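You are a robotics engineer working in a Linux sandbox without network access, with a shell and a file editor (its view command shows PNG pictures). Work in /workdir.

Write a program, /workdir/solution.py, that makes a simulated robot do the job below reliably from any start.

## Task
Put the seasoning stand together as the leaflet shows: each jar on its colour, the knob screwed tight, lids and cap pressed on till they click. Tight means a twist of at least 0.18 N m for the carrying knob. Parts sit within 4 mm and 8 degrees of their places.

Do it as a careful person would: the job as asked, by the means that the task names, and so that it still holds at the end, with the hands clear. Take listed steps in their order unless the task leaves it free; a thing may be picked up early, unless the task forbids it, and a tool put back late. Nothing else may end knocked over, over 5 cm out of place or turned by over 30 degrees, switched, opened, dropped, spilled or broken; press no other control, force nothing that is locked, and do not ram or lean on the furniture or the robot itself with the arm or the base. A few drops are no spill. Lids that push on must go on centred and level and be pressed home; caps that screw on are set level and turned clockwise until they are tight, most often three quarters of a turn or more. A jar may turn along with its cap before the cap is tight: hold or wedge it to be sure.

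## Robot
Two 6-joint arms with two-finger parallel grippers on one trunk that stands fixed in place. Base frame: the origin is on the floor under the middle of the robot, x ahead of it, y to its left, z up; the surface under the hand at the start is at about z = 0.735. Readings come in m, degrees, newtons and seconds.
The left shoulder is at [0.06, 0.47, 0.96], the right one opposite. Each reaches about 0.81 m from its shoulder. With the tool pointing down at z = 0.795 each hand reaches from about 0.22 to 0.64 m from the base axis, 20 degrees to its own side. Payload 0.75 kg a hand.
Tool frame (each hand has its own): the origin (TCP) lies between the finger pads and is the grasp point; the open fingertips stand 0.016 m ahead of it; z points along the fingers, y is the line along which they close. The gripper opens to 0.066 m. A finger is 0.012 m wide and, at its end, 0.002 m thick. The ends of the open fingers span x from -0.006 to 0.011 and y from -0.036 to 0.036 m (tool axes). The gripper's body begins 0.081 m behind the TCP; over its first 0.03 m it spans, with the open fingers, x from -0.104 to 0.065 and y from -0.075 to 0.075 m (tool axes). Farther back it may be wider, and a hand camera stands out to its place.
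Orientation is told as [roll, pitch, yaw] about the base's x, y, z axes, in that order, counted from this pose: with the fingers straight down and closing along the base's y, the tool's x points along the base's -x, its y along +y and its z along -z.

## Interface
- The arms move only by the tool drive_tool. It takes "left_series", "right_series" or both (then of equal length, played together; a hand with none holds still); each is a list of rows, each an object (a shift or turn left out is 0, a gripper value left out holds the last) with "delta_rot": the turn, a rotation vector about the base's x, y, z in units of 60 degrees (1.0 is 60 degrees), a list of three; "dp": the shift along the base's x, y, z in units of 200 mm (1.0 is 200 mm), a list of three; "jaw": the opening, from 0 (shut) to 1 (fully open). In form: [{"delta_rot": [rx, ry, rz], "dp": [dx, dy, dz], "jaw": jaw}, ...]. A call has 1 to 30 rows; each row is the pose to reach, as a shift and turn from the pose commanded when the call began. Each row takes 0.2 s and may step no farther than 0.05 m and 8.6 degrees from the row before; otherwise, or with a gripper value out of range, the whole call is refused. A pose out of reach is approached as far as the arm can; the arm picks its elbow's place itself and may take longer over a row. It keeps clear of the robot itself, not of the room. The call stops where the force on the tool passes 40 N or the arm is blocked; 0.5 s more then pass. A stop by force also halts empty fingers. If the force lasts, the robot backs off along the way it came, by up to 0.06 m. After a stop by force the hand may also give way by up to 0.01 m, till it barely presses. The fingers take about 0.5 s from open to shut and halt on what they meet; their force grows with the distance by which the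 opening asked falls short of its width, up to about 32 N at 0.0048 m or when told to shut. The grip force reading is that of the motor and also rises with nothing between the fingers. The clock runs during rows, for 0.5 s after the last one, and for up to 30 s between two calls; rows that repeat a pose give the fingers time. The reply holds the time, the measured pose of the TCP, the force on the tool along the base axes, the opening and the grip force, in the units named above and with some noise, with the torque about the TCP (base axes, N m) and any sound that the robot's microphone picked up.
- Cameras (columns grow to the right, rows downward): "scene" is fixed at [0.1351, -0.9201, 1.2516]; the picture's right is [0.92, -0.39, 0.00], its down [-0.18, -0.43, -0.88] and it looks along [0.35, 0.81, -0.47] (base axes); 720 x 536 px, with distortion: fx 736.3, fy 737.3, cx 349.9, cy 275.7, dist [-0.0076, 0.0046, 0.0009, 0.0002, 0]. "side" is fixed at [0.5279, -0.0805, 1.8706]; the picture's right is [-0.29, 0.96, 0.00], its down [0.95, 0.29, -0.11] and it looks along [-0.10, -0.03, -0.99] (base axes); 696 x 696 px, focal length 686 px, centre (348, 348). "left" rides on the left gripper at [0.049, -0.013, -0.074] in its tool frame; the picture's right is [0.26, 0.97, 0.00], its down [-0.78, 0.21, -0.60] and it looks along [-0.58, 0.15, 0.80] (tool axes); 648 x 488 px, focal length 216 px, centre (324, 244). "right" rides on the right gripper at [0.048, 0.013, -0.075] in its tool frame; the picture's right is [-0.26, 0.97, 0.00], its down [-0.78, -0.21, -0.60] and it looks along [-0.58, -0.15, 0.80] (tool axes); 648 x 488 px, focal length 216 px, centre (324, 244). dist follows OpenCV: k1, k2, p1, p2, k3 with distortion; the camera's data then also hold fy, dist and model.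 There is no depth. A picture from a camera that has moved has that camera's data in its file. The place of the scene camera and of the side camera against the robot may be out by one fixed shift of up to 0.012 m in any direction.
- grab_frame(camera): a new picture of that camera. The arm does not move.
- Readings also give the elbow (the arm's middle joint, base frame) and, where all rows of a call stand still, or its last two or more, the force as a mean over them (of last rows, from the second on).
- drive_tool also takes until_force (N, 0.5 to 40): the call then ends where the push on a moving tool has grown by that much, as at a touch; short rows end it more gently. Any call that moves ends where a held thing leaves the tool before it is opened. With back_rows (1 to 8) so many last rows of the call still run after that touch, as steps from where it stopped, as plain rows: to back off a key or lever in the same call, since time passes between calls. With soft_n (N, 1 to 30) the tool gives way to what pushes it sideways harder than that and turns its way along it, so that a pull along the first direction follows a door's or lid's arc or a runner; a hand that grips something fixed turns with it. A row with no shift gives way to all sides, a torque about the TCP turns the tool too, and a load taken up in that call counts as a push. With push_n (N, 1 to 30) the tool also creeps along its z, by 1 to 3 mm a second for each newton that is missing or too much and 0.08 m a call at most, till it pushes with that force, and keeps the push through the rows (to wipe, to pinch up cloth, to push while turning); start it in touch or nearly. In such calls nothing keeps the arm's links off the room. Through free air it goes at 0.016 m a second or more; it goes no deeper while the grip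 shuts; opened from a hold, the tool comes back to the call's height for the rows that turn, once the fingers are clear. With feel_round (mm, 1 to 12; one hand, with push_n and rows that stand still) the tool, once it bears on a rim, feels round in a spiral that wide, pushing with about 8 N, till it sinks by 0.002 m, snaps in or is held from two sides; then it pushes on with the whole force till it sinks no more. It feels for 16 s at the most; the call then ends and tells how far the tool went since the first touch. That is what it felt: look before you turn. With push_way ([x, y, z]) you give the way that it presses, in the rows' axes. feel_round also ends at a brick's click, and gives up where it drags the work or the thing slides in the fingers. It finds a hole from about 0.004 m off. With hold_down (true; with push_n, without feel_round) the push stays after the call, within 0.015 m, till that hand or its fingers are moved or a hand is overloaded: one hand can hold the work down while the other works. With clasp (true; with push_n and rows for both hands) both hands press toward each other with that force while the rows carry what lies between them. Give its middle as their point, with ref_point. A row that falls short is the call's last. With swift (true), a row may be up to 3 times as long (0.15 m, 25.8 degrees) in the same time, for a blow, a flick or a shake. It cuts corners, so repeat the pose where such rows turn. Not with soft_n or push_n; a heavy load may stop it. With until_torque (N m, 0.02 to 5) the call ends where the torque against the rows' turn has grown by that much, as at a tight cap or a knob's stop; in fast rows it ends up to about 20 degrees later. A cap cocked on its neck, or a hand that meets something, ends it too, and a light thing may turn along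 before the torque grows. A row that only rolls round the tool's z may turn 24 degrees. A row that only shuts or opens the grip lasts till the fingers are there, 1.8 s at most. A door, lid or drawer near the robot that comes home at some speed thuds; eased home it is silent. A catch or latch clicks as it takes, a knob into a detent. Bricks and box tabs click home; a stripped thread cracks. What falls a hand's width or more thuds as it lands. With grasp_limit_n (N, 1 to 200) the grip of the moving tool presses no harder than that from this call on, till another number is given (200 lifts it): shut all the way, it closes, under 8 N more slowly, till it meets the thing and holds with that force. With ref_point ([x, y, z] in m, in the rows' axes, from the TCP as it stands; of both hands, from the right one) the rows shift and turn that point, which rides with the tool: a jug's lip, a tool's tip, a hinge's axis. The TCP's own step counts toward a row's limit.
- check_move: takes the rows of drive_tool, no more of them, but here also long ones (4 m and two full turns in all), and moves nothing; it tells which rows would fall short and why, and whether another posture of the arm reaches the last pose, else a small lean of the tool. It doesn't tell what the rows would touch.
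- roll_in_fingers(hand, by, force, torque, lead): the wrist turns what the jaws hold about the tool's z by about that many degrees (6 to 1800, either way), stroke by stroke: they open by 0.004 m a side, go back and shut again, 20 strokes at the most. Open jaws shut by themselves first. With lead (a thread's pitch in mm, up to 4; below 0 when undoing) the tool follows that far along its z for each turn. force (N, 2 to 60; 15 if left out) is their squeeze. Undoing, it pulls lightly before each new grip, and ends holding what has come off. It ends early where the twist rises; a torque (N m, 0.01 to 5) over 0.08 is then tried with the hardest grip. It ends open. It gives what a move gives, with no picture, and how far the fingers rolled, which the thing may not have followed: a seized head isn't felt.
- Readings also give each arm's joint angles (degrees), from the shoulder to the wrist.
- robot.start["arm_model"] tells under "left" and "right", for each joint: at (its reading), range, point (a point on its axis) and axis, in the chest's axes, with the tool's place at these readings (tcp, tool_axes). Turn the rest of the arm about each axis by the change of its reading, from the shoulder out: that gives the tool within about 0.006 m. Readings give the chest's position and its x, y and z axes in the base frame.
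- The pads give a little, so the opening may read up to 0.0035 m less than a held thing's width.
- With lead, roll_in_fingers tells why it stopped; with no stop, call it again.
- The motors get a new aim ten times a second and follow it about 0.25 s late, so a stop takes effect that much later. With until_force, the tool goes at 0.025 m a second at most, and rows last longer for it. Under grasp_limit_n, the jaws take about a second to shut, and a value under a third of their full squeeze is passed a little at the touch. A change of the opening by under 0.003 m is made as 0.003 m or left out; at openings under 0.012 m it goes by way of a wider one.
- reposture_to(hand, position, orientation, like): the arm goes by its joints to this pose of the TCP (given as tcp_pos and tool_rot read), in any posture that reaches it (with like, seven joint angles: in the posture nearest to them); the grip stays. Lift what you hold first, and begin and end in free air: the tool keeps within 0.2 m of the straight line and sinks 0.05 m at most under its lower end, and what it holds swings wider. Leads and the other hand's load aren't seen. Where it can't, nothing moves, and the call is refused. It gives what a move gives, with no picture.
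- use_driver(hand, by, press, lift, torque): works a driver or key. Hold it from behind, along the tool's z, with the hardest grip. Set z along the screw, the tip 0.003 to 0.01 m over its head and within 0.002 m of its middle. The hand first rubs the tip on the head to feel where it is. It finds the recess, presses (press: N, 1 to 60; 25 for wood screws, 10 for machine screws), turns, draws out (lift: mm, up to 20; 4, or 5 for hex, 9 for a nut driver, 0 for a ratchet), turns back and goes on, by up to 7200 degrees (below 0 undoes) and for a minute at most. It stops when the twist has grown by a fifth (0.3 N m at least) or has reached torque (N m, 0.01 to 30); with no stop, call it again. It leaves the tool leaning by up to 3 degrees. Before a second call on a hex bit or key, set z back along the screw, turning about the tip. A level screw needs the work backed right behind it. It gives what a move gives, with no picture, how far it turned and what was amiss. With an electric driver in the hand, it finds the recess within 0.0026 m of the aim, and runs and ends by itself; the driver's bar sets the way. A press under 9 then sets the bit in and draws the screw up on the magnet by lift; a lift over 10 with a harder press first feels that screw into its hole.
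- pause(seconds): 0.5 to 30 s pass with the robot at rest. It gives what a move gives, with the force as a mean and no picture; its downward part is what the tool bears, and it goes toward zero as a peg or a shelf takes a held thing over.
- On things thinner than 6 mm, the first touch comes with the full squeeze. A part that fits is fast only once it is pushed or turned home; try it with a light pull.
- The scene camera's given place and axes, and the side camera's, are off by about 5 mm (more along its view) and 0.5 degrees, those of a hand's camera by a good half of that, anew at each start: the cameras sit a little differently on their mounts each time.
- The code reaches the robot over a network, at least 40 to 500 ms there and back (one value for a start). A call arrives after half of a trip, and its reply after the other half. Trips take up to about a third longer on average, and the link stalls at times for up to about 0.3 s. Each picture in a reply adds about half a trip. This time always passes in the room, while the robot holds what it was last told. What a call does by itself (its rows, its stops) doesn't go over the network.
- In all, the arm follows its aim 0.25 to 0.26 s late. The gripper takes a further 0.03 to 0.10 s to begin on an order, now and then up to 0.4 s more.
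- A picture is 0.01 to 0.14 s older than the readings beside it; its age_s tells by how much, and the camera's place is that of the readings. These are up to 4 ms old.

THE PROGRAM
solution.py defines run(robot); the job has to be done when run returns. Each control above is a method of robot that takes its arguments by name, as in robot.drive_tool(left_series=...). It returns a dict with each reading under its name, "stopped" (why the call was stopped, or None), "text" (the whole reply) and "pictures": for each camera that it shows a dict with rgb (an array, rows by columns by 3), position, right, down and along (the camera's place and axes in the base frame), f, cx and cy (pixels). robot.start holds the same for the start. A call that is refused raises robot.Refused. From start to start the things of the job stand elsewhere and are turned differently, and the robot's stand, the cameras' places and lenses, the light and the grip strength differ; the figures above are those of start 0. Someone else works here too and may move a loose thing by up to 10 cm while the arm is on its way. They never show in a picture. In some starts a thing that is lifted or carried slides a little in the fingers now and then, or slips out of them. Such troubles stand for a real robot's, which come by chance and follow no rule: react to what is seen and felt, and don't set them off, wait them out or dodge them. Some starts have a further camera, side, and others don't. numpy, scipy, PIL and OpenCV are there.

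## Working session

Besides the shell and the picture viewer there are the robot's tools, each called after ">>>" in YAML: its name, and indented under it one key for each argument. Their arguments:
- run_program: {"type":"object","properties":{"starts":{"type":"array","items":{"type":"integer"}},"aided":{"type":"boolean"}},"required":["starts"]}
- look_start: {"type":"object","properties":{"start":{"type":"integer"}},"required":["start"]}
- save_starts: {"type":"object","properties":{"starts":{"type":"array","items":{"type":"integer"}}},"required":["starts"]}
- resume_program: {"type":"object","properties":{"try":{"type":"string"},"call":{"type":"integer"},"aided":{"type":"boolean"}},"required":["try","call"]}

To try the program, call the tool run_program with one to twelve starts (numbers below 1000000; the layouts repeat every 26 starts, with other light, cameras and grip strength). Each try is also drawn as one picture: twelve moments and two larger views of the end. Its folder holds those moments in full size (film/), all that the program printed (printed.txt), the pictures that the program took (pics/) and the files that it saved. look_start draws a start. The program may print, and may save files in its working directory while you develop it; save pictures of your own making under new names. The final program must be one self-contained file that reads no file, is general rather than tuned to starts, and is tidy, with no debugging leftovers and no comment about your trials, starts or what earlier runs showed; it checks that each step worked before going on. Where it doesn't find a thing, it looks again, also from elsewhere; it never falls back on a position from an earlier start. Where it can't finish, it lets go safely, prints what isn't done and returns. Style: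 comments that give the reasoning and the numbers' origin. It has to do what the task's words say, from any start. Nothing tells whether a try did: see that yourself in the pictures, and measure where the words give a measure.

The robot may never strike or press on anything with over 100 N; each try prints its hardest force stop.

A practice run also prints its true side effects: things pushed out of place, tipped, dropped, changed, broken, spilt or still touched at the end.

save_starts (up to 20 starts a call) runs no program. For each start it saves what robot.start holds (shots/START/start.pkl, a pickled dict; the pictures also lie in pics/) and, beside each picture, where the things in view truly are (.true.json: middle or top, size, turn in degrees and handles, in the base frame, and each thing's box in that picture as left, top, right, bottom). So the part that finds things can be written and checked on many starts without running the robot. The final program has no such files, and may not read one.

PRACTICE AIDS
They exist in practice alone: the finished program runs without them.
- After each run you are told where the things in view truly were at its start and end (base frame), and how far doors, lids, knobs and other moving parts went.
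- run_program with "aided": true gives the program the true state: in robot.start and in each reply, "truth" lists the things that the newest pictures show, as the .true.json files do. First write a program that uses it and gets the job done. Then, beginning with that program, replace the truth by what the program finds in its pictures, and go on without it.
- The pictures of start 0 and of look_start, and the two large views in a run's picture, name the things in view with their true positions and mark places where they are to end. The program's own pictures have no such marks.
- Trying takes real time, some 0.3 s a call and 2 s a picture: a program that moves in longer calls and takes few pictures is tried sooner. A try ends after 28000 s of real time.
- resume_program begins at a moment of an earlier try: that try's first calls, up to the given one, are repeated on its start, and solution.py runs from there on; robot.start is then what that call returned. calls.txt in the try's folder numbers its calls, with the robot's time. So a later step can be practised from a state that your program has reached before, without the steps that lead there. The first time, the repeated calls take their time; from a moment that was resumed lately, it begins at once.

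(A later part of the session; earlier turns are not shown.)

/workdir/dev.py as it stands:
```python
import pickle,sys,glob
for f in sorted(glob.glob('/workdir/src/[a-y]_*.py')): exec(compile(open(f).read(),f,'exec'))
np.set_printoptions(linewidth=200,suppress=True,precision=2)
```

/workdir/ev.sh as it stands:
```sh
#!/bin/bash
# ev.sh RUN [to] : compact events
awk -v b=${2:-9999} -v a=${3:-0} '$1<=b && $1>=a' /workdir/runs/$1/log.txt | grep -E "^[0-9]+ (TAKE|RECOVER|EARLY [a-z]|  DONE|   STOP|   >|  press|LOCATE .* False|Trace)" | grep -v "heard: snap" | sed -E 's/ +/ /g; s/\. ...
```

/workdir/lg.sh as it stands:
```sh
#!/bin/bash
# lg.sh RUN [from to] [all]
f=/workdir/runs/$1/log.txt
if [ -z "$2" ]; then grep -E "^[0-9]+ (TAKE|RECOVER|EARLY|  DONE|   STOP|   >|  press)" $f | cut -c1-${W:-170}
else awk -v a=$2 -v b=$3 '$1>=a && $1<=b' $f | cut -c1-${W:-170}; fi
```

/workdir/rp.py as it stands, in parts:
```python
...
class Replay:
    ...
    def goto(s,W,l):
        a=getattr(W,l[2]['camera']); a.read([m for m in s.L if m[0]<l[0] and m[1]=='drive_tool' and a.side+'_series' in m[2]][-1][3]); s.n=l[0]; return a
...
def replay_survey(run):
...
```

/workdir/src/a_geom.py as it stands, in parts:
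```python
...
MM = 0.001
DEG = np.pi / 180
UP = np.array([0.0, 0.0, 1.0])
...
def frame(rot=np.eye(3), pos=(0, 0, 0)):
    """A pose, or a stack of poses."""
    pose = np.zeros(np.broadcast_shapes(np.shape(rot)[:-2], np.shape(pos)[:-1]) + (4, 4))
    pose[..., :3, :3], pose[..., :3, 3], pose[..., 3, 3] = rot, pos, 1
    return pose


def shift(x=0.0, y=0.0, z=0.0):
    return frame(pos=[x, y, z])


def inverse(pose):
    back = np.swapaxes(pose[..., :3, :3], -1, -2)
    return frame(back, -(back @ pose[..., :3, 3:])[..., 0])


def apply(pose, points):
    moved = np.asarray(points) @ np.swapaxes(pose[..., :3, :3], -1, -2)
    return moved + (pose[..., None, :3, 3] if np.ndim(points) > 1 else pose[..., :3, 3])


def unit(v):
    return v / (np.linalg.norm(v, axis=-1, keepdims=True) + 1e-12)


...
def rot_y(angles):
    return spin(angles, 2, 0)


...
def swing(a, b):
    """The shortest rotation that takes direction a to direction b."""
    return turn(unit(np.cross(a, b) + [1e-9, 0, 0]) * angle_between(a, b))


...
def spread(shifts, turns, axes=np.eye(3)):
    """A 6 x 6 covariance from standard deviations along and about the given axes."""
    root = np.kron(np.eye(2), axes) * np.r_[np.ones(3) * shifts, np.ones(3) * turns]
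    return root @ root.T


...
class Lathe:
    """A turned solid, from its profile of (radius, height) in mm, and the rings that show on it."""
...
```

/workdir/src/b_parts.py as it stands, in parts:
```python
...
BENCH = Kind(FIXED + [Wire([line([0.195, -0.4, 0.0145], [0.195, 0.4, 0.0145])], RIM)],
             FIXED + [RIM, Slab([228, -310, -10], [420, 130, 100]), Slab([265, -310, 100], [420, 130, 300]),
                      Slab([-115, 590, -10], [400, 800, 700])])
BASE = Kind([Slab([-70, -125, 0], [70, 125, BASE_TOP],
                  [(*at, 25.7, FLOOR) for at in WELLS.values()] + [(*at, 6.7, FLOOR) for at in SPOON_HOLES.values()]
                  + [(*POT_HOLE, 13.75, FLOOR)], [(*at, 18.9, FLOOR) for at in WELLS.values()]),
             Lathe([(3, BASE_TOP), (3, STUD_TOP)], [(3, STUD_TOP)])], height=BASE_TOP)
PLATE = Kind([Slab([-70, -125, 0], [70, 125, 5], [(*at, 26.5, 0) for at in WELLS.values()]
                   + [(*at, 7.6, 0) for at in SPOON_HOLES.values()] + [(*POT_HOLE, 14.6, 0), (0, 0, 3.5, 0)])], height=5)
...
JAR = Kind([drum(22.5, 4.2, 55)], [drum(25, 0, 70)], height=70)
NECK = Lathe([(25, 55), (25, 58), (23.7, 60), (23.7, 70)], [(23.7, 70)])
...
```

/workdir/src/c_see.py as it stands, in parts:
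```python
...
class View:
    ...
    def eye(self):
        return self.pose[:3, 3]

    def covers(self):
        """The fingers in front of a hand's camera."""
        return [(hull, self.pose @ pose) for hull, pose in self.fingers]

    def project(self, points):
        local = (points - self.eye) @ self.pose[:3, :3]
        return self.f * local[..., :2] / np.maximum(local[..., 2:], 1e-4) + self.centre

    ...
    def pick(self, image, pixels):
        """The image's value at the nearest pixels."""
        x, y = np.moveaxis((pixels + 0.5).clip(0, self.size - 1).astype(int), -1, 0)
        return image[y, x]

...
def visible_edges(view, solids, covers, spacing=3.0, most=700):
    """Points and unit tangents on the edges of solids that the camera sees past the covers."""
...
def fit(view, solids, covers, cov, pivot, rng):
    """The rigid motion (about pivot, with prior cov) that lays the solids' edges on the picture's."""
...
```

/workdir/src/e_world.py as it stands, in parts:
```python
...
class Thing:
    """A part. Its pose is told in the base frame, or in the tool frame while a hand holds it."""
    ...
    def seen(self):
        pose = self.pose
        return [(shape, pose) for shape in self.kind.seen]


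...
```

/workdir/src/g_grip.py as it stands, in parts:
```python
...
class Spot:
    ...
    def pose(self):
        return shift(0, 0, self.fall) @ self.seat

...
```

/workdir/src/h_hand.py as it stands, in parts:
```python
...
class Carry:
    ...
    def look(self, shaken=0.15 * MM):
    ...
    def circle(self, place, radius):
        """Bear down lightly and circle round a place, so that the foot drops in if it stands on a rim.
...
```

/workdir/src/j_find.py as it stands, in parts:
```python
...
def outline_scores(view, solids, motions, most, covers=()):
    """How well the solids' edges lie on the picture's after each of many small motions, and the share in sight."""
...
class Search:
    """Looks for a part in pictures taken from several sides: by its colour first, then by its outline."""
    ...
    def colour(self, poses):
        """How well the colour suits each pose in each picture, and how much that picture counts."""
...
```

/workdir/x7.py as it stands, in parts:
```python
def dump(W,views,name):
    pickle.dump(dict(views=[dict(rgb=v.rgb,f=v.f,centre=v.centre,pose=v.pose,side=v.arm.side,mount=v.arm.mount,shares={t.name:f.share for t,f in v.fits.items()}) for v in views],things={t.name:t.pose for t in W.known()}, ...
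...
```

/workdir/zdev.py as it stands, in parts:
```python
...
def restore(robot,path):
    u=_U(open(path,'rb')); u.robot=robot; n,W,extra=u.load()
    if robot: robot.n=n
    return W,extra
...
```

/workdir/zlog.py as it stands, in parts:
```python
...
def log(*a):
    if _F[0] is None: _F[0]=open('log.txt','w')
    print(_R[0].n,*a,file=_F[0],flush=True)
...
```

View /workdir/v/a.png

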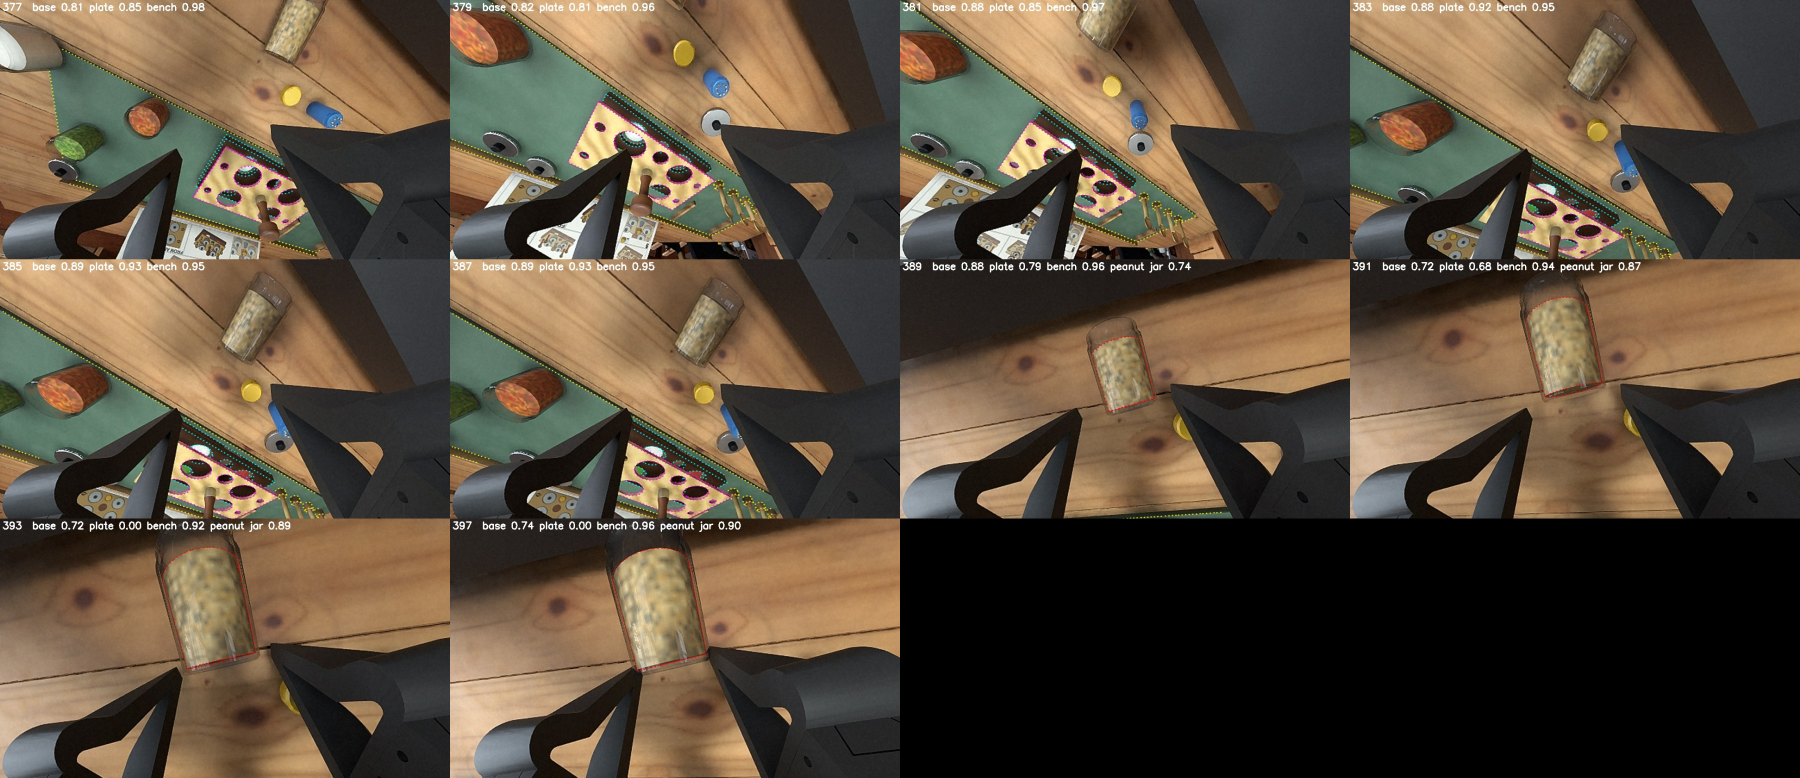

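```bash
cd /workdir && export OMP_NUM_THREADS=1 OPENBLAS_NUM_THREADS=1 && grep -H "LOCATE .* jar True" runs/0{18,20,21,22}_*/log.txt | grep -v "tilt 0 " | sed 's#runs/##; s#/log.txt:# #' | cut -c1-150; ls runs/022_start156 | grep -v jpg | head -30
```

```text
018_start28 37 LOCATE sugar jar True [ 326. -338.  760.] axis [-0.99, 0.13, -0.01]  TRUE d[ 4. -0. -0.] tilt 90 yaw -95.0
018_start35 37 LOCATE sugar jar True [ 472. -588.  761.] axis [-0.03, -1.0, -0.04]  TRUE d[ 2. -3. -1.] tilt 90 yaw -3.0
018_start36 30 LOCATE sugar jar True [ 473. -458.  774.] axis [0.01, -0.21, 0.98]  TRUE d[ 1.  4. -0.] tilt 13 yaw -173.0
018_start38 45 LOCATE chilli jar True [ 337. -274.  760.] axis [-1.0, -0.06, -0.03]  TRUE d[0. 7. 0.] tilt 90 yaw -87.0
020_start106 36 LOCATE sugar jar True [ 330. -335.  760.] axis [-0.99, 0.1, -0.01]  TRUE d[-0. -3. -0.] tilt 90 yaw -95.0
020_start106 553 LOCATE sugar jar True [ 224. -335.  760.] axis [-0.91, -0.42, -0.01]  TRUE d[-1. -2.  0.] tilt 90 yaw 115.0
020_start106 567 LOCATE sugar jar True [ 224. -334.  761.] axis [-0.9, -0.43, -0.03]  TRUE d[-1. -3. -1.] tilt 90 yaw 115.0
020_start108 37 LOCATE sugar jar True [ 439. -547.  760.] axis [-0.01, -1.0, 0.01]  TRUE d[ 7.  4. -0.] tilt 90 yaw 179.0
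020_start111 30 LOCATE sugar jar True [ 443. -305.  774.] axis [-0.03, -0.21, 0.98]  TRUE d[ 5.  1. -0.] tilt 14 yaw -59.0
020_start113 37 LOCATE sugar jar True [ 469. -591.  760.] axis [-0.1, -0.99, 0.1]  TRUE d[5. 0. 0.] tilt 90 yaw -3.0
020_start114 30 LOCATE sugar jar True [ 472. -452.  775.] axis [0.01, -0.22, 0.97]  TRUE d[ 2. -2. -1.] tilt 13 yaw -173.0
020_start119 37 LOCATE chilli jar True [ 334. -265.  760.] axis [-1.0, -0.01, -0.02]  TRUE d[-7. -6.  0.] tilt 90 yaw 89.0
020_start119 43 LOCATE sugar jar True [ 341. -363.  760.] axis [-1.0, 0.06, 0.0]  TRUE d[-8. -5. -0.] tilt 90 yaw -95.0
020_start121 37 LOCATE chilli jar True [ 336. -317.  757.] axis [-0.99, 0.07, -0.08]  TRUE d[-4. -8.  3.] tilt 90 yaw -93.0
020_start121 37 LOCATE sugar jar True [ 439. -498.  775.] axis [0.01, -0.22, 0.97]  TRUE d[-2. -5. -1.] tilt 14 yaw 132.0
020_start125 37 LOCATE sugar jar True [ 414. -530.  762.] axis [-0.02, -1.0, 0.03]  TRUE d[ 4. -2. -2.] tilt 90 yaw 178.0
020_start128 30 LOCATE chilli jar True [ 360. -287.  776.] axis [-0.25, -0.17, 0.95]  TRUE d[ 5. -0. -2.] tilt 11 yaw -1.0
021_start136 37 LOCATE peanut jar True [ 321. -218.  760.] axis [-0.98, 0.18, -0.02]  TRUE d[4. 1. 0.] tilt 90 yaw 80.0
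021_start138 37 LOCATE peanut jar True [ 318. -223.  763.] axis [-0.98, 0.11, -0.18]  TRUE d[ 8. -1. -3.] tilt 90 yaw -96.0
021_start140 30 LOCATE sugar jar True [ 473. -458.  775.] axis [0.01, -0.19, 0.98]  TRUE d[ 1.  4. -1.] tilt 13 yaw -173.0
021_start142 37 LOCATE chilli jar True [ 336. -265.  760.] axis [-1.0, -0.08, -0.0]  TRUE d[ 1. -2.  0.] tilt 90 yaw -87.0
021_start144 43 LOCATE chilli jar True [ 322. -210.  760.] axis [-1.0, 0.09, -0.02]  TRUE d[2. 2. 0.] tilt 90 yaw 83.0
021_start146 37 LOCATE sugar jar True [ 421. -543.  754.] axis [0.08, -0.99, 0.09]  TRUE d[ 4. -1.  6.] tilt 90 yaw -174.0
022_start152 152 LOCATE peanut jar True [ 426. -296.  770.] axis [-0.99, 0.11, -0.01]  TRUE d[-2.  0.  0.] tilt 90 yaw -97.0
022_start153 37 LOCATE sugar jar True [ 426. -536.  761.] axis [0.07, -1.0, 0.06]  TRUE d[ 5. -6. -1.] tilt 90 yaw 3.0
022_start156 387 LOCATE peanut jar True [ 230. -175.  761.] axis [1.0, 0.06, 0.02]  TRUE d[-1.  0. -1.] tilt 90 yaw -84.0
022_start156 551 LOCATE peanut jar True [ 335. -185.  786.] axis [-0.1, -0.03, 0.99]  TRUE d[ -5.  -1. -16.] tilt 180 yaw -107.0
022_start156 571 LOCATE peanut jar True [ 332. -187.  783.] axis [0.03, 0.06, 1.0]  TRUE d[ -2.   1. -13.] tilt 180 yaw -107.0
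022_start156 606 LOCATE peanut jar True [516.  -4. 807.] axis [-0.05, 0.4, 0.92]  TRUE d[ -6.   0. -12.] tilt 164 yaw -124.0
022_start158 37 LOCATE sugar jar True [ 327. -339.  759.] axis [-0.99, 0.1, -0.0]  TRUE d[3. 1. 1.] tilt 90 yaw -95.0
022_start163 30 LOCATE sugar jar True [ 446. -313.  771.] axis [-0.03, -0.05, 1.0]  TRUE d[2. 9. 3.] tilt 14 yaw -59.0
022_start164 37 LOCATE peanut jar True [ 316. -220.  760.] axis [-1.0, 0.09, 0.0]  TRUE d[10. -4. -0.] tilt 90 yaw -96.0
022_start170 43 LOCATE chilli jar True [ 321. -214.  760.] axis [-0.99, 0.13, -0.0]  TRUE d[ 3.  6. -0.] tilt 90 yaw 83.0
022_start173 37 LOCATE chilli jar True [ 333. -324.  760.] axis [-1.0, 0.07, 0.0]  TRUE d[-1. -1. -0.] tilt 90 yaw -93.0
022_start173 37 LOCATE sugar jar True [ 437. -499.  774.] axis [-0.01, -0.21, 0.98]  TRUE d[-0. -4. -0.] tilt 14 yaw 132.0
b0030.state
b0048.state
b0066.state
b0088.state
b0122.state
b0147.state
b0340.state
calls.txt
film
film.png
log.pkl
log.txt
pics
printed.txt
solution.py
```

```bash
cd /workdir && export OMP_NUM_THREADS=1 OPENBLAS_NUM_THREADS=1 && cat > g1.py <<'E'
from rp import *
import re
def cases():
    for f in sorted(glob.glob('/workdir/runs/02[012]_*/log.txt')+glob.glob('/workdir/runs/018_*/log.txt')):
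        for l in open(f):
            m=re.match(r'(\d+) LOCATE (\w+ jar) True \[(.*?)\] axis (\[.*?\]).*tilt 90',l)
            if m: yield f.split('/')[-2],int(m[1]),m[2],np.array(m[3].split(),float)*MM,np.array(eval(m[4]))
for i,(run,n,name,mid,ax) in enumerate(cases()):
    out=f'/workdir/runs/{run}/jar{n}.pkl'
    if i%2!=int(sys.argv[1]) or os.path.exists(out): continue
    try:
        st=[int(os.path.basename(f)[1:5]) for f in glob.glob(f'/workdir/runs/{run}/b*.state')]; st=[s for s in st if s<n-6]
        if n>60 and st:
            R=Replay(run); W,_=restore(R,f'/workdir/runs/{run}/b{max(st):04d}.state'); R.n=0
            for a in W.arms: a.held=None
            for t in W.things:
                if t.holder: t.place,t.holder=t.pose,None
            shots=[l for l in R.shots if n-16<l[0]<=n]
        else:
            W,V=replay_survey(run); R=W.robot; shots=[l for l in R.shots if 28<l[0]<=n]
        V=[]
        for l in shots:
            v=W.look(R.goto(W,l)); V.append((v,inverse(W.bench.pose)@v.pose))
        for v,p in V: v.pose=W.bench.pose@p; v.arm=v.fits=None
        V=[v for v,_ in V][-3:]
        if run=='022_start156': ax=-ax
        W.things=W.things[:3]; W.stand=[]; W.robot=W.left.robot=W.right.robot=None
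        for t in W.things: t.mouths=()
        pickle.dump((W,V,name,mid,ax),open(out,'wb')); print(run,n,'ok',flush=True)
    except Exception as e: print(run,n,repr(e))
E
(python g1.py 0 > o1.txt 2>&1 & python g1.py 1 > o2.txt 2>&1; wait); cat o1.txt o2.txt
```

```text
018_start28 37 ok
018_start38 45 ok
020_start106 553 ok
020_start108 37 ok
020_start119 37 ok
020_start121 37 ok
021_start136 37 ok
021_start142 37 ok
021_start146 37 ok
022_start153 37 ok
022_start158 37 ok
022_start170 43 ok
018_start35 37 ok
020_start106 36 ok
020_start106 567 ok
020_start113 37 ok
020_start119 43 ok
020_start125 37 ok
021_start138 37 ok
021_start144 43 ok
022_start152 152 ok
022_start156 387 ok
022_start164 37 ok
022_start173 37 ok
```

```bash
cd /workdir && export OMP_NUM_THREADS=1 OPENBLAS_NUM_THREADS=1 && cat > g2.py <<'E'
from rp import *
def load(f):
    W,V,name,mid,ax=pickle.load(open(f,'rb'))
    for t,k in zip(W.things,(BENCH,BASE,PLATE)): t.kind=k
    ax=unit(ax*[1,1,0]); pose=frame(swing(UP,ax),mid)@shift(*-JAR.middle)
    if '156' in f: pose=pose@shift(0,0,10.8*MM)
    return W,V,name,pose
FILES=sorted(glob.glob('/workdir/runs/*/jar*.pkl'))
def flip(pose): return pose @ frame(rot_y(np.pi), [0, 0, JAR.seen[0].profile[:, 1].sum()])
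if __name__=='__main__':
  tiles=[]; rng=np.random.default_rng(0)
  for f in FILES:
    W,V,name,pose=load(f); S=Search(W,V,Thing(name,JAR,None))
    def neck(pose):
        outlines, shown = np.array([outline_scores(view, [(NECK, pose)], np.eye(4)[None], 60, [(JAR.seen[0], pose)]) for view in V])[..., 0].T
        weights = S.colour(pose[None])[1][:, 0] * shown * (outlines != 0)
        return outlines @ weights / (weights.sum() + 0.1)
    s='%s old %.2f %.2f |'%(f.split('/')[-2],neck(pose),neck(flip(pose)))
    for v in V:
        mid=apply(pose,JAR.middle); F=fit(v,[(JAR.seen[0],pose)],v.covers(),spread(3*MM,3*DEG),mid,rng); p=F.motion@pose
        r=[fit(v,[(NECK,q)],v.covers()+[(JAR.seen[0],q)],spread(0.4*MM,0.5*DEG),mid,rng) for q in (p,flip(p))]
        s+=' (%.2f) %.2f/%d %.2f/%d |'%(F.share,r[0].share,r[0].count,r[1].share,r[1].count)
    v=V[1]; u=v.project(mid); k=3; R=int(0.065*v.f/np.linalg.norm(mid-v.eye))
    F=fit(v,[(JAR.seen[0],pose)],v.covers(),spread(3*MM,3*DEG),mid,rng); p=F.motion@pose
    im=cv2.resize(cv2.getRectSubPix(v.rgb,(2*R,2*R),tuple(map(float,u))),(300,300),interpolation=cv2.INTER_CUBIC)[...,::-1].copy(); k=150/R
    for q,col in((p,(0,255,0)),(flip(p),(0,0,255))):
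        P,_=visible_edges(v,[(NECK,q)],v.covers()+[(JAR.seen[0],q)],spacing=5)
        for w in (v.project(P)-u)*k+149.5: cv2.circle(im,(int(w[0]*16),int(w[1]*16)),13,col,-1,cv2.LINE_AA,4)
    tiles.append(im); print(s)
  cv2.imwrite('v/a.png',np.vstack([np.hstack(tiles[i:i+6]) for i in range(0,24,6)]))
E
python g2.py
```

```text
018_start28 old 0.31 0.14 | (0.87) 0.68/44 0.48/32 | (0.83) 0.49/54 0.37/29 | (0.83) 0.51/49 0.28/25 |
018_start35 old 0.31 0.05 | (0.84) 0.50/24 0.20/53 | (0.91) 0.47/31 0.16/36 | (0.91) 0.44/31 0.15/35 |
018_start38 old 0.21 0.08 | (0.90) 0.74/45 0.56/33 | (0.83) 0.52/56 0.29/26 | (0.79) 0.53/50 0.13/26 |
020_start106 old 0.36 0.13 | (0.84) 0.67/43 0.47/32 | (0.83) 0.56/53 0.37/28 | (0.81) 0.53/48 0.31/25 |
020_start106 old 0.25 0.07 | (0.86) 0.63/13 0.15/34 | (0.79) 0.23/22 0.14/34 | (0.80) 0.72/41 0.22/34 |
020_start106 old 0.34 0.06 | (0.83) 0.65/12 0.14/34 | (0.76) 0.53/18 0.11/35 | (0.85) 0.56/34 0.05/36 |
020_start108 old 0.06 0.04 | (0.87) 0.62/27 0.13/51 | (0.88) 0.49/31 0.07/33 | (0.89) 0.48/30 0.07/33 |
020_start113 old 0.20 0.08 | (0.83) 0.43/30 0.24/48 | (0.90) 0.49/31 0.13/34 | (0.91) 0.48/29 0.14/33 |
020_start119 old 0.29 0.15 | (0.84) 0.57/40 0.46/32 | (0.72) 0.37/55 0.44/29 | (0.68) 0.34/51 0.27/26 |
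020_start119 old 0.35 0.09 | (0.91) 0.72/41 0.49/31 | (0.85) 0.49/54 0.27/26 | (0.86) 0.57/48 0.18/24 |
020_start121 old 0.16 0.08 | (0.85) 0.79/45 0.31/32 | (0.78) 0.44/55 0.35/27 | (0.79) 0.53/50 0.17/24 |
020_start125 old 0.30 0.17 | (0.85) 0.35/30 0.18/48 | (0.90) 0.45/30 0.46/34 | (0.92) 0.44/31 0.50/35 |
021_start136 old 0.37 0.19 | (0.81) 0.55/44 0.41/32 | (0.80) 0.47/55 0.49/29 | (0.83) 0.33/54 0.35/20 |
021_start138 old 0.26 0.11 | (0.85) 0.77/41 0.52/30 | (0.76) 0.51/53 0.49/28 | (0.84) 0.42/52 0.24/20 |
021_start142 old 0.37 0.13 | (0.90) 0.72/44 0.63/32 | (0.88) 0.56/55 0.30/27 | (0.82) 0.56/50 0.10/24 |
021_start144 old 0.29 0.17 | (0.91) 0.58/41 0.44/32 | (0.81) 0.43/54 0.47/29 | (0.78) 0.41/51 0.27/21 |
021_start146 old 0.42 0.09 | (0.78) 0.59/26 0.23/47 | (0.81) 0.50/30 0.16/34 | (0.87) 0.60/32 0.16/35 |
022_start152 old 0.32 0.01 | (0.86) 0.63/42 0.12/32 | (0.80) 0.68/54 0.18/29 | (0.83) 0.52/48 0.17/25 |
022_start153 old 0.35 0.03 | (0.83) 0.43/26 0.16/48 | (0.90) 0.47/31 0.09/35 | (0.89) 0.41/31 0.17/35 |
022_start156 old 0.13 0.41 | (0.70) 0.40/33 0.71/34 | (0.69) 0.19/32 0.71/35 | (0.78) 0.33/41 0.77/32 |
022_start158 old 0.38 0.15 | (0.91) 0.80/42 0.61/32 | (0.87) 0.60/53 0.44/27 | (0.82) 0.63/48 0.24/25 |
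022_start164 old 0.37 0.18 | (0.84) 0.72/40 0.48/30 | (0.75) 0.54/52 0.47/28 | (0.83) 0.38/52 0.21/18 |
022_start170 old 0.27 0.18 | (0.86) 0.60/44 0.37/33 | (0.74) 0.51/54 0.52/29 | (0.78) 0.49/52 0.21/18 |
022_start173 old 0.35 0.08 | (0.81) 0.55/42 0.47/32 | (0.78) 0.51/53 0.25/27 | (0.79) 0.60/48 0.18/24 |
```

View /workdir/v/a.png

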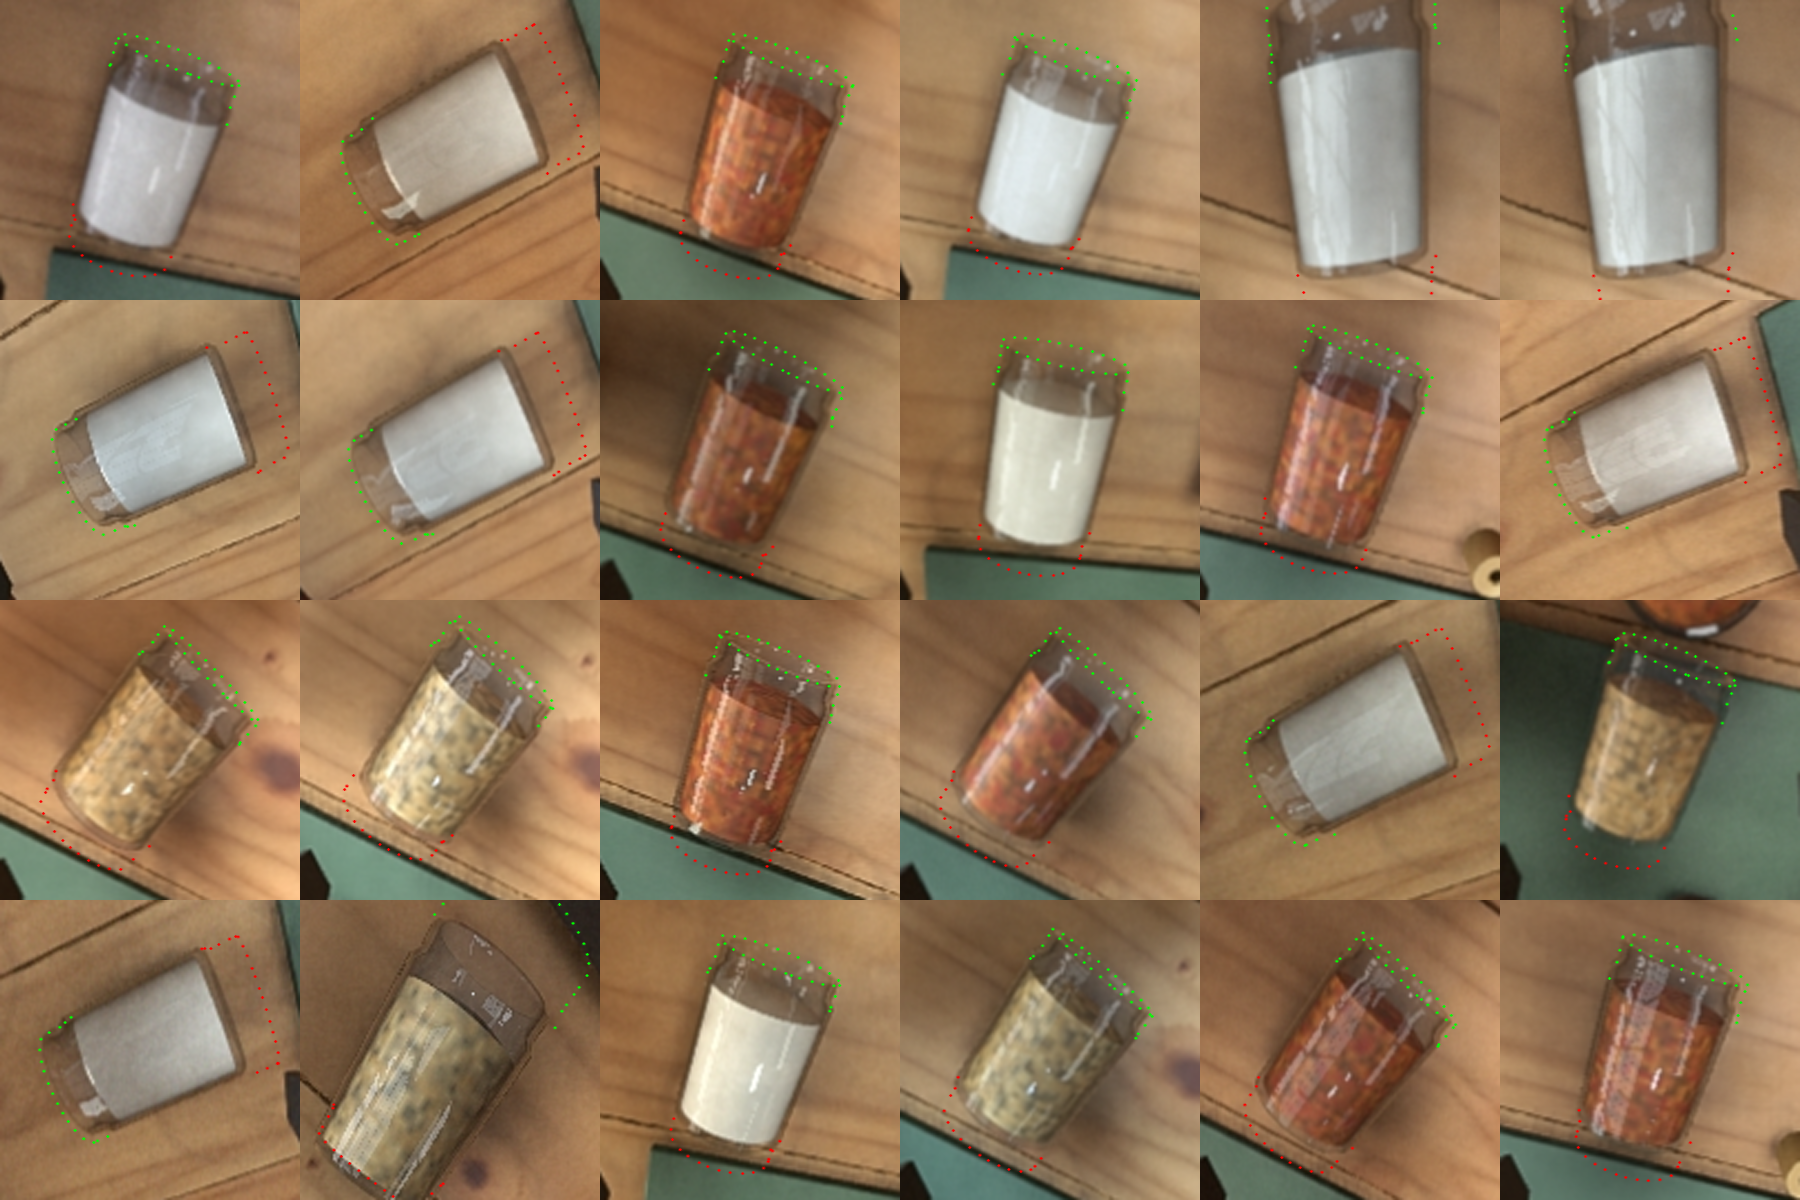

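```bash
cd /workdir && export OMP_NUM_THREADS=1 OPENBLAS_NUM_THREADS=1 && sed -i "s/    if '156' in f: pose=pose@shift(0,0,10.8\*MM)/    pass/" g2.py && cat > g3.py <<'E'
from g2 import *
rng=np.random.default_rng(0)
NECKS={'old':NECK,
 'b':Lathe([(25, 55), (25, 59), (23, 62), (23, 69.5)], [(23, 69.5)]),
 'c':Lathe([(24.8, 55), (24.8, 60), (22.8, 62), (22.8, 69)], [(22.8, 69)]),
 'd':Lathe([(24.8, 55), (24.8, 61), (22.3, 62), (22.3, 69)], [(22.3, 69)])}
res={k:[] for k in NECKS}; res['x']=[]; res['y']=[]
for f in FILES:
    W,V,name,pose0=load(f); S=Search(W,V,Thing(name,JAR,None)); s=f.split('/')[-2]
    for off in (-9,0,9):
        pose=pose0@shift(0,0,off*MM); mid=apply(pose,JAR.middle); P=[]
        for v in V:
            F=max((fit(v,[(JAR.seen[0],pose)],v.covers(),spread(np.array([3,3,7])*MM,3*DEG,pose[:3,:3]),mid,rng) for _ in range(2)),key=lambda F:F.share); P.append((F.motion@pose,F.share))
        for k,N in NECKS.items():
            r=np.array([[np.prod(outline_scores(v,[(N,q)],np.eye(4)[None],60,[(JAR.seen[0],q)])) for q in (p,flip(p))] for v,(p,w) in zip(V,P)]).mean(0)
            res[k].append(r[0]-r[1])
        # chroma: saturation inside the neck against beside it
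        d=[]
        for v,(p,w) in zip(V,P):
            row=[]
            for q in (p,flip(p)):
                side=unit(np.cross(q[:3,2],v.eye-apply(q,[0,0,0.063])))
                c=apply(q,np.array([[0,0,z] for z in np.arange(60,68)*MM]))
                def col(o):
                    u=v.project(c[:,None]+np.array(o)[:,None]*MM*side); return np.log(v.pick(v.smooth,u)+4)
                i=col(np.linspace(-18,18,13)); 
                row.append(np.abs(np.diff(i,axis=1)).mean())
            d.append(row)
        d=np.mean(d,0); res['x'].append(d[0]-d[1])
    print(s,' '.join('%s %s'%(k,np.round(r[-3:],2)) for k,r in res.items() if r))
for k,r in res.items():
    if r: print(k,np.percentile(r,[0,5,25,50]).round(3))
E
python g3.py
```

```text
018_start28 old [0.2 0.2 0.2] b [0.2 0.2 0.2] c [0.2 0.2 0.2] d [0.2 0.1 0.1] x [0. 0. 0.]
018_start35 old [0.1 0.1 0.1] b [0.2 0.2 0.2] c [0.3 0.3 0.3] d [0.3 0.3 0.3] x [0.1 0.1 0.1]
018_start38 old [0.3 0.3 0.3] b [0.3 0.3 0.3] c [0.3 0.3 0.3] d [0.2 0.2 0.2] x [-0. -0. -0.]
020_start106 old [0.3 0.3 0.3] b [0.3 0.3 0.3] c [0.2 0.2 0.2] d [0.2 0.2 0.2] x [0. 0. 0.]
020_start106 old [0.2 0.2 0.2] b [0.3 0.3 0.3] c [0.3 0.3 0.3] d [0.3 0.3 0.3] x [0.1 0.1 0.1]
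020_start106 old [0.3 0.2 0.2] b [0.4 0.3 0.2] c [0.4 0.3 0.2] d [0.3 0.3 0.2] x [0.  0.1 0.1]
020_start108 old [0.3 0.3 0.2] b [0.3 0.3 0.3] c [0.3 0.4 0.4] d [0.4 0.4 0.3] x [0.1 0.1 0.1]
020_start113 old [0.2 0.1 0.1] b [0.3 0.2 0.2] c [0.3 0.3 0.3] d [0.3 0.3 0.3] x [0.1 0.1 0.1]
020_start119 old [0.1 0.1 0.1] b [0.2 0.1 0.2] c [0.1 0.1 0.1] d [0.1 0.1 0.1] x [0. 0. 0.]
020_start119 old [0.3 0.3 0.3] b [0.3 0.3 0.3] c [0.2 0.2 0.2] d [0.2 0.2 0.2] x [0. 0. 0.]
020_start121 old [0.3 0.3 0.3] b [0.3 0.3 0.3] c [0.2 0.2 0.2] d [0.2 0.2 0.2] x [-0. -0. -0.]
020_start125 old [0.1 0.1 0.1] b [0.2 0.2 0.2] c [0.3 0.3 0.3] d [0.3 0.3 0.3] x [0.1 0.1 0.1]
021_start136 old [0.1 0.1 0.1] b [0.2 0.2 0.2] c [0.2 0.2 0.2] d [0.2 0.2 0.2] x [0. 0. 0.]
021_start138 old [0.1 0.2 0.1] b [0.2 0.2 0.2] c [0.2 0.2 0.2] d [0.2 0.2 0.2] x [-0. -0. -0.]
021_start142 old [0.3 0.3 0.3] b [0.3 0.3 0.3] c [0.2 0.3 0.3] d [0.2 0.2 0.2] x [-0. -0. -0.]
021_start144 old [0.1 0.1 0.1] b [0.2 0.2 0.2] c [0.2 0.2 0.1] d [0.1 0.1 0.1] x [-0. -0. -0.]
021_start146 old [0.3 0.3 0.2] b [0.3 0.4 0.4] c [0.4 0.4 0.4] d [0.3 0.4 0.4] x [0.1 0.1 0.1]
022_start152 old [0.3 0.3 0.3] b [0.3 0.3 0.3] c [0.3 0.3 0.3] d [0.3 0.3 0.3] x [-0. -0. -0.]
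022_start153 old [0.2 0.2 0.2] b [0.3 0.3 0.3] c [0.3 0.3 0.3] d [0.3 0.3 0.3] x [0.1 0.1 0.1]
022_start156 old [0.2 0.2 0.2] b [0.3 0.3 0.3] c [0.3 0.3 0.3] d [0.3 0.3 0.3] x [0. 0. 0.]
022_start158 old [0.2 0.3 0.3] b [0.3 0.3 0.3] c [0.2 0.2 0.2] d [0.2 0.2 0.2] x [-0. -0. -0.]
022_start164 old [0.2 0.2 0.2] b [0.2 0.2 0.2] c [0.2 0.2 0.2] d [0.2 0.2 0.2] x [-0. -0. -0.]
022_start170 old [0.2 0.2 0.2] b [0.2 0.2 0.2] c [0.2 0.2 0.2] d [0.2 0.2 0.2] x [-0.  0.  0.]
022_start173 old [0.3 0.2 0.2] b [0.3 0.3 0.3] c [0.3 0.3 0.3] d [0.3 0.3 0.3] x [0. 0. 0.]
old [0.1 0.1 0.2 0.2]
b [0.1 0.2 0.2 0.3]
c [0.1 0.2 0.2 0.3]
d [0.1 0.1 0.2 0.2]
x [-0. -0. -0.  0.]
```

```bash
cd /workdir && for x in "020_start113 279" "020_start125 746" "021_start142 112" "021_start149 307"; do set -- $x; echo "== $1"; W=170 ./lg.sh $1 $(($2-6)) $(($2+40)) | grep -v "look " | head -9; done; echo; W=170 ./lg.sh 022_start152 120 160 | grep -v "  look"
```

```text
== 020_start113
278   held foot [ 2.3 -0.5 64.4] axis [ -0.    0.2 -89.8] 0.0486
278   carry cost 0.1 q [53. 32. 96. -2. 53.  6.] op 66
279    STOP stopped in row 4 (right hand): the held thing left the tool; the commanded pose is now the measured one
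279 RECOVER the peanut jar slipped out of the fingers ['peanut jar']
289   best peanut jar 0.53
289 LOCATE peanut jar True [ 523. -360.  780.] axis [0.01, -0.02, 1.0]  TRUE d[ 0. -2. -0.] tilt 0 yaw -93.0
289 TAKE peanut jar(z1.0): right at[ 0.  0. 58.] pitch 7 q[14. 32. 93. -3. 48. 13.] op 66 cost 5.4 to [ 335. -120.  735.] z1.0
298   held foot [ 9.7 -0.6 65.8] axis [ -6.7   0.4 -83.3] 0.049
298   carry cost 0.1 q [ 53.  29. 102.  -3.  43.   4.] op 66
== 020_start125
746    STOP stopped in row 6 (left hand): the held thing left the tool; the commanded pose is now the measured one
746 RECOVER the spoon 3 slipped out of the fingers ['spoon 3']
756   best spoon 3 0.55
756 LOCATE spoon 3 True [397. 357. 797.] axis [-0.02, -0.03, 1.0]  TRUE d[ 2.  0. -1.] tilt 0 yaw -89.0
756 TAKE spoon 3(z1.0): left at[ 0.  0. 63.] pitch 18 q[-11.  16. 123. -22.  40. 103.] op 28 cost 3.2 to [503.  42. 758.] z1.0
765   held foot [21.9 -0.1 68.3] axis [-17.5   0.3 -72.5] 0.0106
765   carry cost 0.9 q [-41.  55.  47. -11.  65.  55.] op 28
767 RECOVER the base isn't seen where it was ['base']
768   carry cost 0.2 q [-42.  31.  95.   2.  36.   6.] op 28
== 021_start142
112    STOP stopped in row 4 (right hand): the held thing left the tool; the commanded pose is now the measured one
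112 RECOVER the knob slipped out of the fingers ['knob']
122   best knob 0.47
122 LOCATE knob True [ 548. -218.  760.] axis [0.58, 0.81, 0.09]  TRUE d[ 0. -3. -1.] tilt 85 yaw 155.0
122 TAKE knob(z0.1): right at[ 0.  0. 50.] pitch -90 q[ 26.  49.  69.   4.  57. 148.] op 24 cost 10.3 to [335.  45. 752.] z0.0
131   held foot [-46.4   0.5   6. ] axis [88.7 -0.2  1.3] 0.0146
131   carry cost 0.6 q [ 60.  52.  65.  -3.  63. -30.] op 32
139   DONE knob foot [-146.1   99.4    1.1] tilt [ -0.7 -85.5] | base foot [0.1 0.1 0. ] tilt [0. 0.] yaw -0.0  TRUE d[ 0. -3.  0.] tilt 84 yaw 12.0
139 TAKE knob(z0.1): right at[ 0.  0. 79.] pitch -60 q[ 51.  38.  98.  35.  28. -68.] op 49 cost 5.0 to [482. -52. 805.] z1.0
== 021_start149
306   held foot [37.2 -0.  55.8] axis [-35.   0. -55.] 0.0489
306   carry cost 1.3 q [-45.  58.  46. -15.  42.  19.] op 66
307    STOP stopped in row 4 (left hand): the held thing left the tool; the commanded pose is now the measured one
307 RECOVER the peanut jar slipped out of the fingers ['peanut jar']
318   best peanut jar 0.52
318 LOCATE peanut jar True [ 339. -121.  770.] axis [0.0, -0.01, 1.0]  TRUE d[-2. -0. -0.] tilt 0 yaw -56.0
318 TAKE peanut jar(z1.0): left at[ 0.  0. 65.] pitch 35 q[-65.  50.  67.   4.  30. -12.] op 66 cost 3.6 to [519. -50. 758.] z1.0
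329   held foot [40.2 -0.3 61.6] axis [-34.7   0.3 -55.2] 0.0486
329   carry cost 1.1 q [-45.  58.  46. -14.  43.  17.] op 66

122     hover [0.1 0.5 3.5] tilt [-0.5  0.4]
123       sunk [ 1.3 -0.8  1.1] F [-2.  1.  3.]
128     hover [ 0.2 -0.2  2.9] tilt [-0.9  1.1]
129       sunk [-0.7  1.  -4.4] F [-8.  9.  1.]
130   in base [-1.   0.9 -4.8] foot [ -30.  -103.9   17.5] axis [-10.2   0.1 -79.8]
135   DONE plate foot [-0.8  0.8 49.5] tilt [ 0.1 -0.1] yaw 0.0 | base foot [0.3 0.1 0. ] tilt [0. 0.] yaw -0.0  TRUE d[-4.  3.  0.] tilt 0 yaw -90.0
135 BRING knob
135 TAKE knob(z0.1): right at[ 0.  0. 79.] pitch -70 q[ 34.  45.  80. -25.  54.  48.] op 42 cost 7.5 to [485. -59. 805.] z1.0
138 RECOVER the peanut jar has been moved ['peanut jar']
146   best peanut jar 0.47
152   best peanut jar 0.53
152 LOCATE peanut jar True [ 426. -296.  770.] axis [-0.99, 0.11, -0.01]  TRUE d[-2.  0.  0.] tilt 90 yaw -97.0
152 TAKE knob(z0.1): right at[ 0.  0. 79.] pitch -60 q[ 31.  36.  99. -30.  27.  59.] op 49 cost 4.9 to [485. -58. 805.] z1.0
```

```bash
cd /workdir && cat > g4.py <<'E'
import pickle,sys,numpy as np
L=pickle.load(open(f'runs/{sys.argv[1]}/log.pkl','rb')); last=None
for n,k,kw,o in L:
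    for t in o.get('truth') or []:
        if sys.argv[2] in t['name']:
            c=(tuple(t['centre']),t['tilt'])
            if c!=last: print(n,k,kw.get('camera'),c,t['yaw'])
            last=c
    if n>int(sys.argv[3]): break
E
python g4.py 022_start152 peanut 150; W=150 ./ev.sh 022_start152 140
```

```text
1 drive_tool None ((0.528, -0.311, 0.78), 0) -90.0
137 drive_tool None ((0.459, -0.301, 0.787), 34) -90.0
138 grab_frame right ((0.454, -0.3, 0.787), 40) -90.0
139 drive_tool None ((0.424, -0.296, 0.77), 90) -97.0
30 EARLY pot cap
30 TAKE pot(z1.0): left @55] pitch 54 q[-38 67 42 23 22 -29] cost 6.7 to [290 -180 735] z1.0
49 DONE pot foot [-191.8 -120.8 -9.7] tilt [-0.3 -0.5] |B [0 0.5 0 ] yaw -0.0 T[-3 3 -0] tilt 0
49 TAKE cap(z1.0): right @13] pitch 28 q[39 63 47 -6 42 12] cost 5.8 to [335 -120 735] z1.0
71 DONE cap foot [-148.7 -59 -9.3] tilt [0.1 0.6] |B [0.3 0.6 0 ] yaw 0.0 
71 TAKE spacer(z1.0): right @19] pitch 7 q[32 30 107 -3 35 4] cost 2.6 to [485 -60 766] z1.0
103 DONE spacer foot [-0.4 -0.1 19.3] tilt [0.7 0.9] |B [-0.3 0.1 0 ] yaw -0.0 T[-3 4 1] tilt 0
103 TAKE plate(z1.0): left at[-35 104 4] pitch 10 q[-16 43 82 3 49 -20] cost 2.3 to [485 -60 794] z1.0
135 DONE plate foot [-0.8 0.8 49.5] tilt [0.1 -0.1] yaw 0.0 |B [0.3 0.1 0 ] yaw -0.0 T[-4 3 0] tilt 0
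135 TAKE knob(z0.1): right @79] pitch -70 q[34 45 80 -25 54 48] cost 7.5 to [485 -59 805] z1.0
138 RECOVER the peanut jar has been moved ['peanut jar']
```

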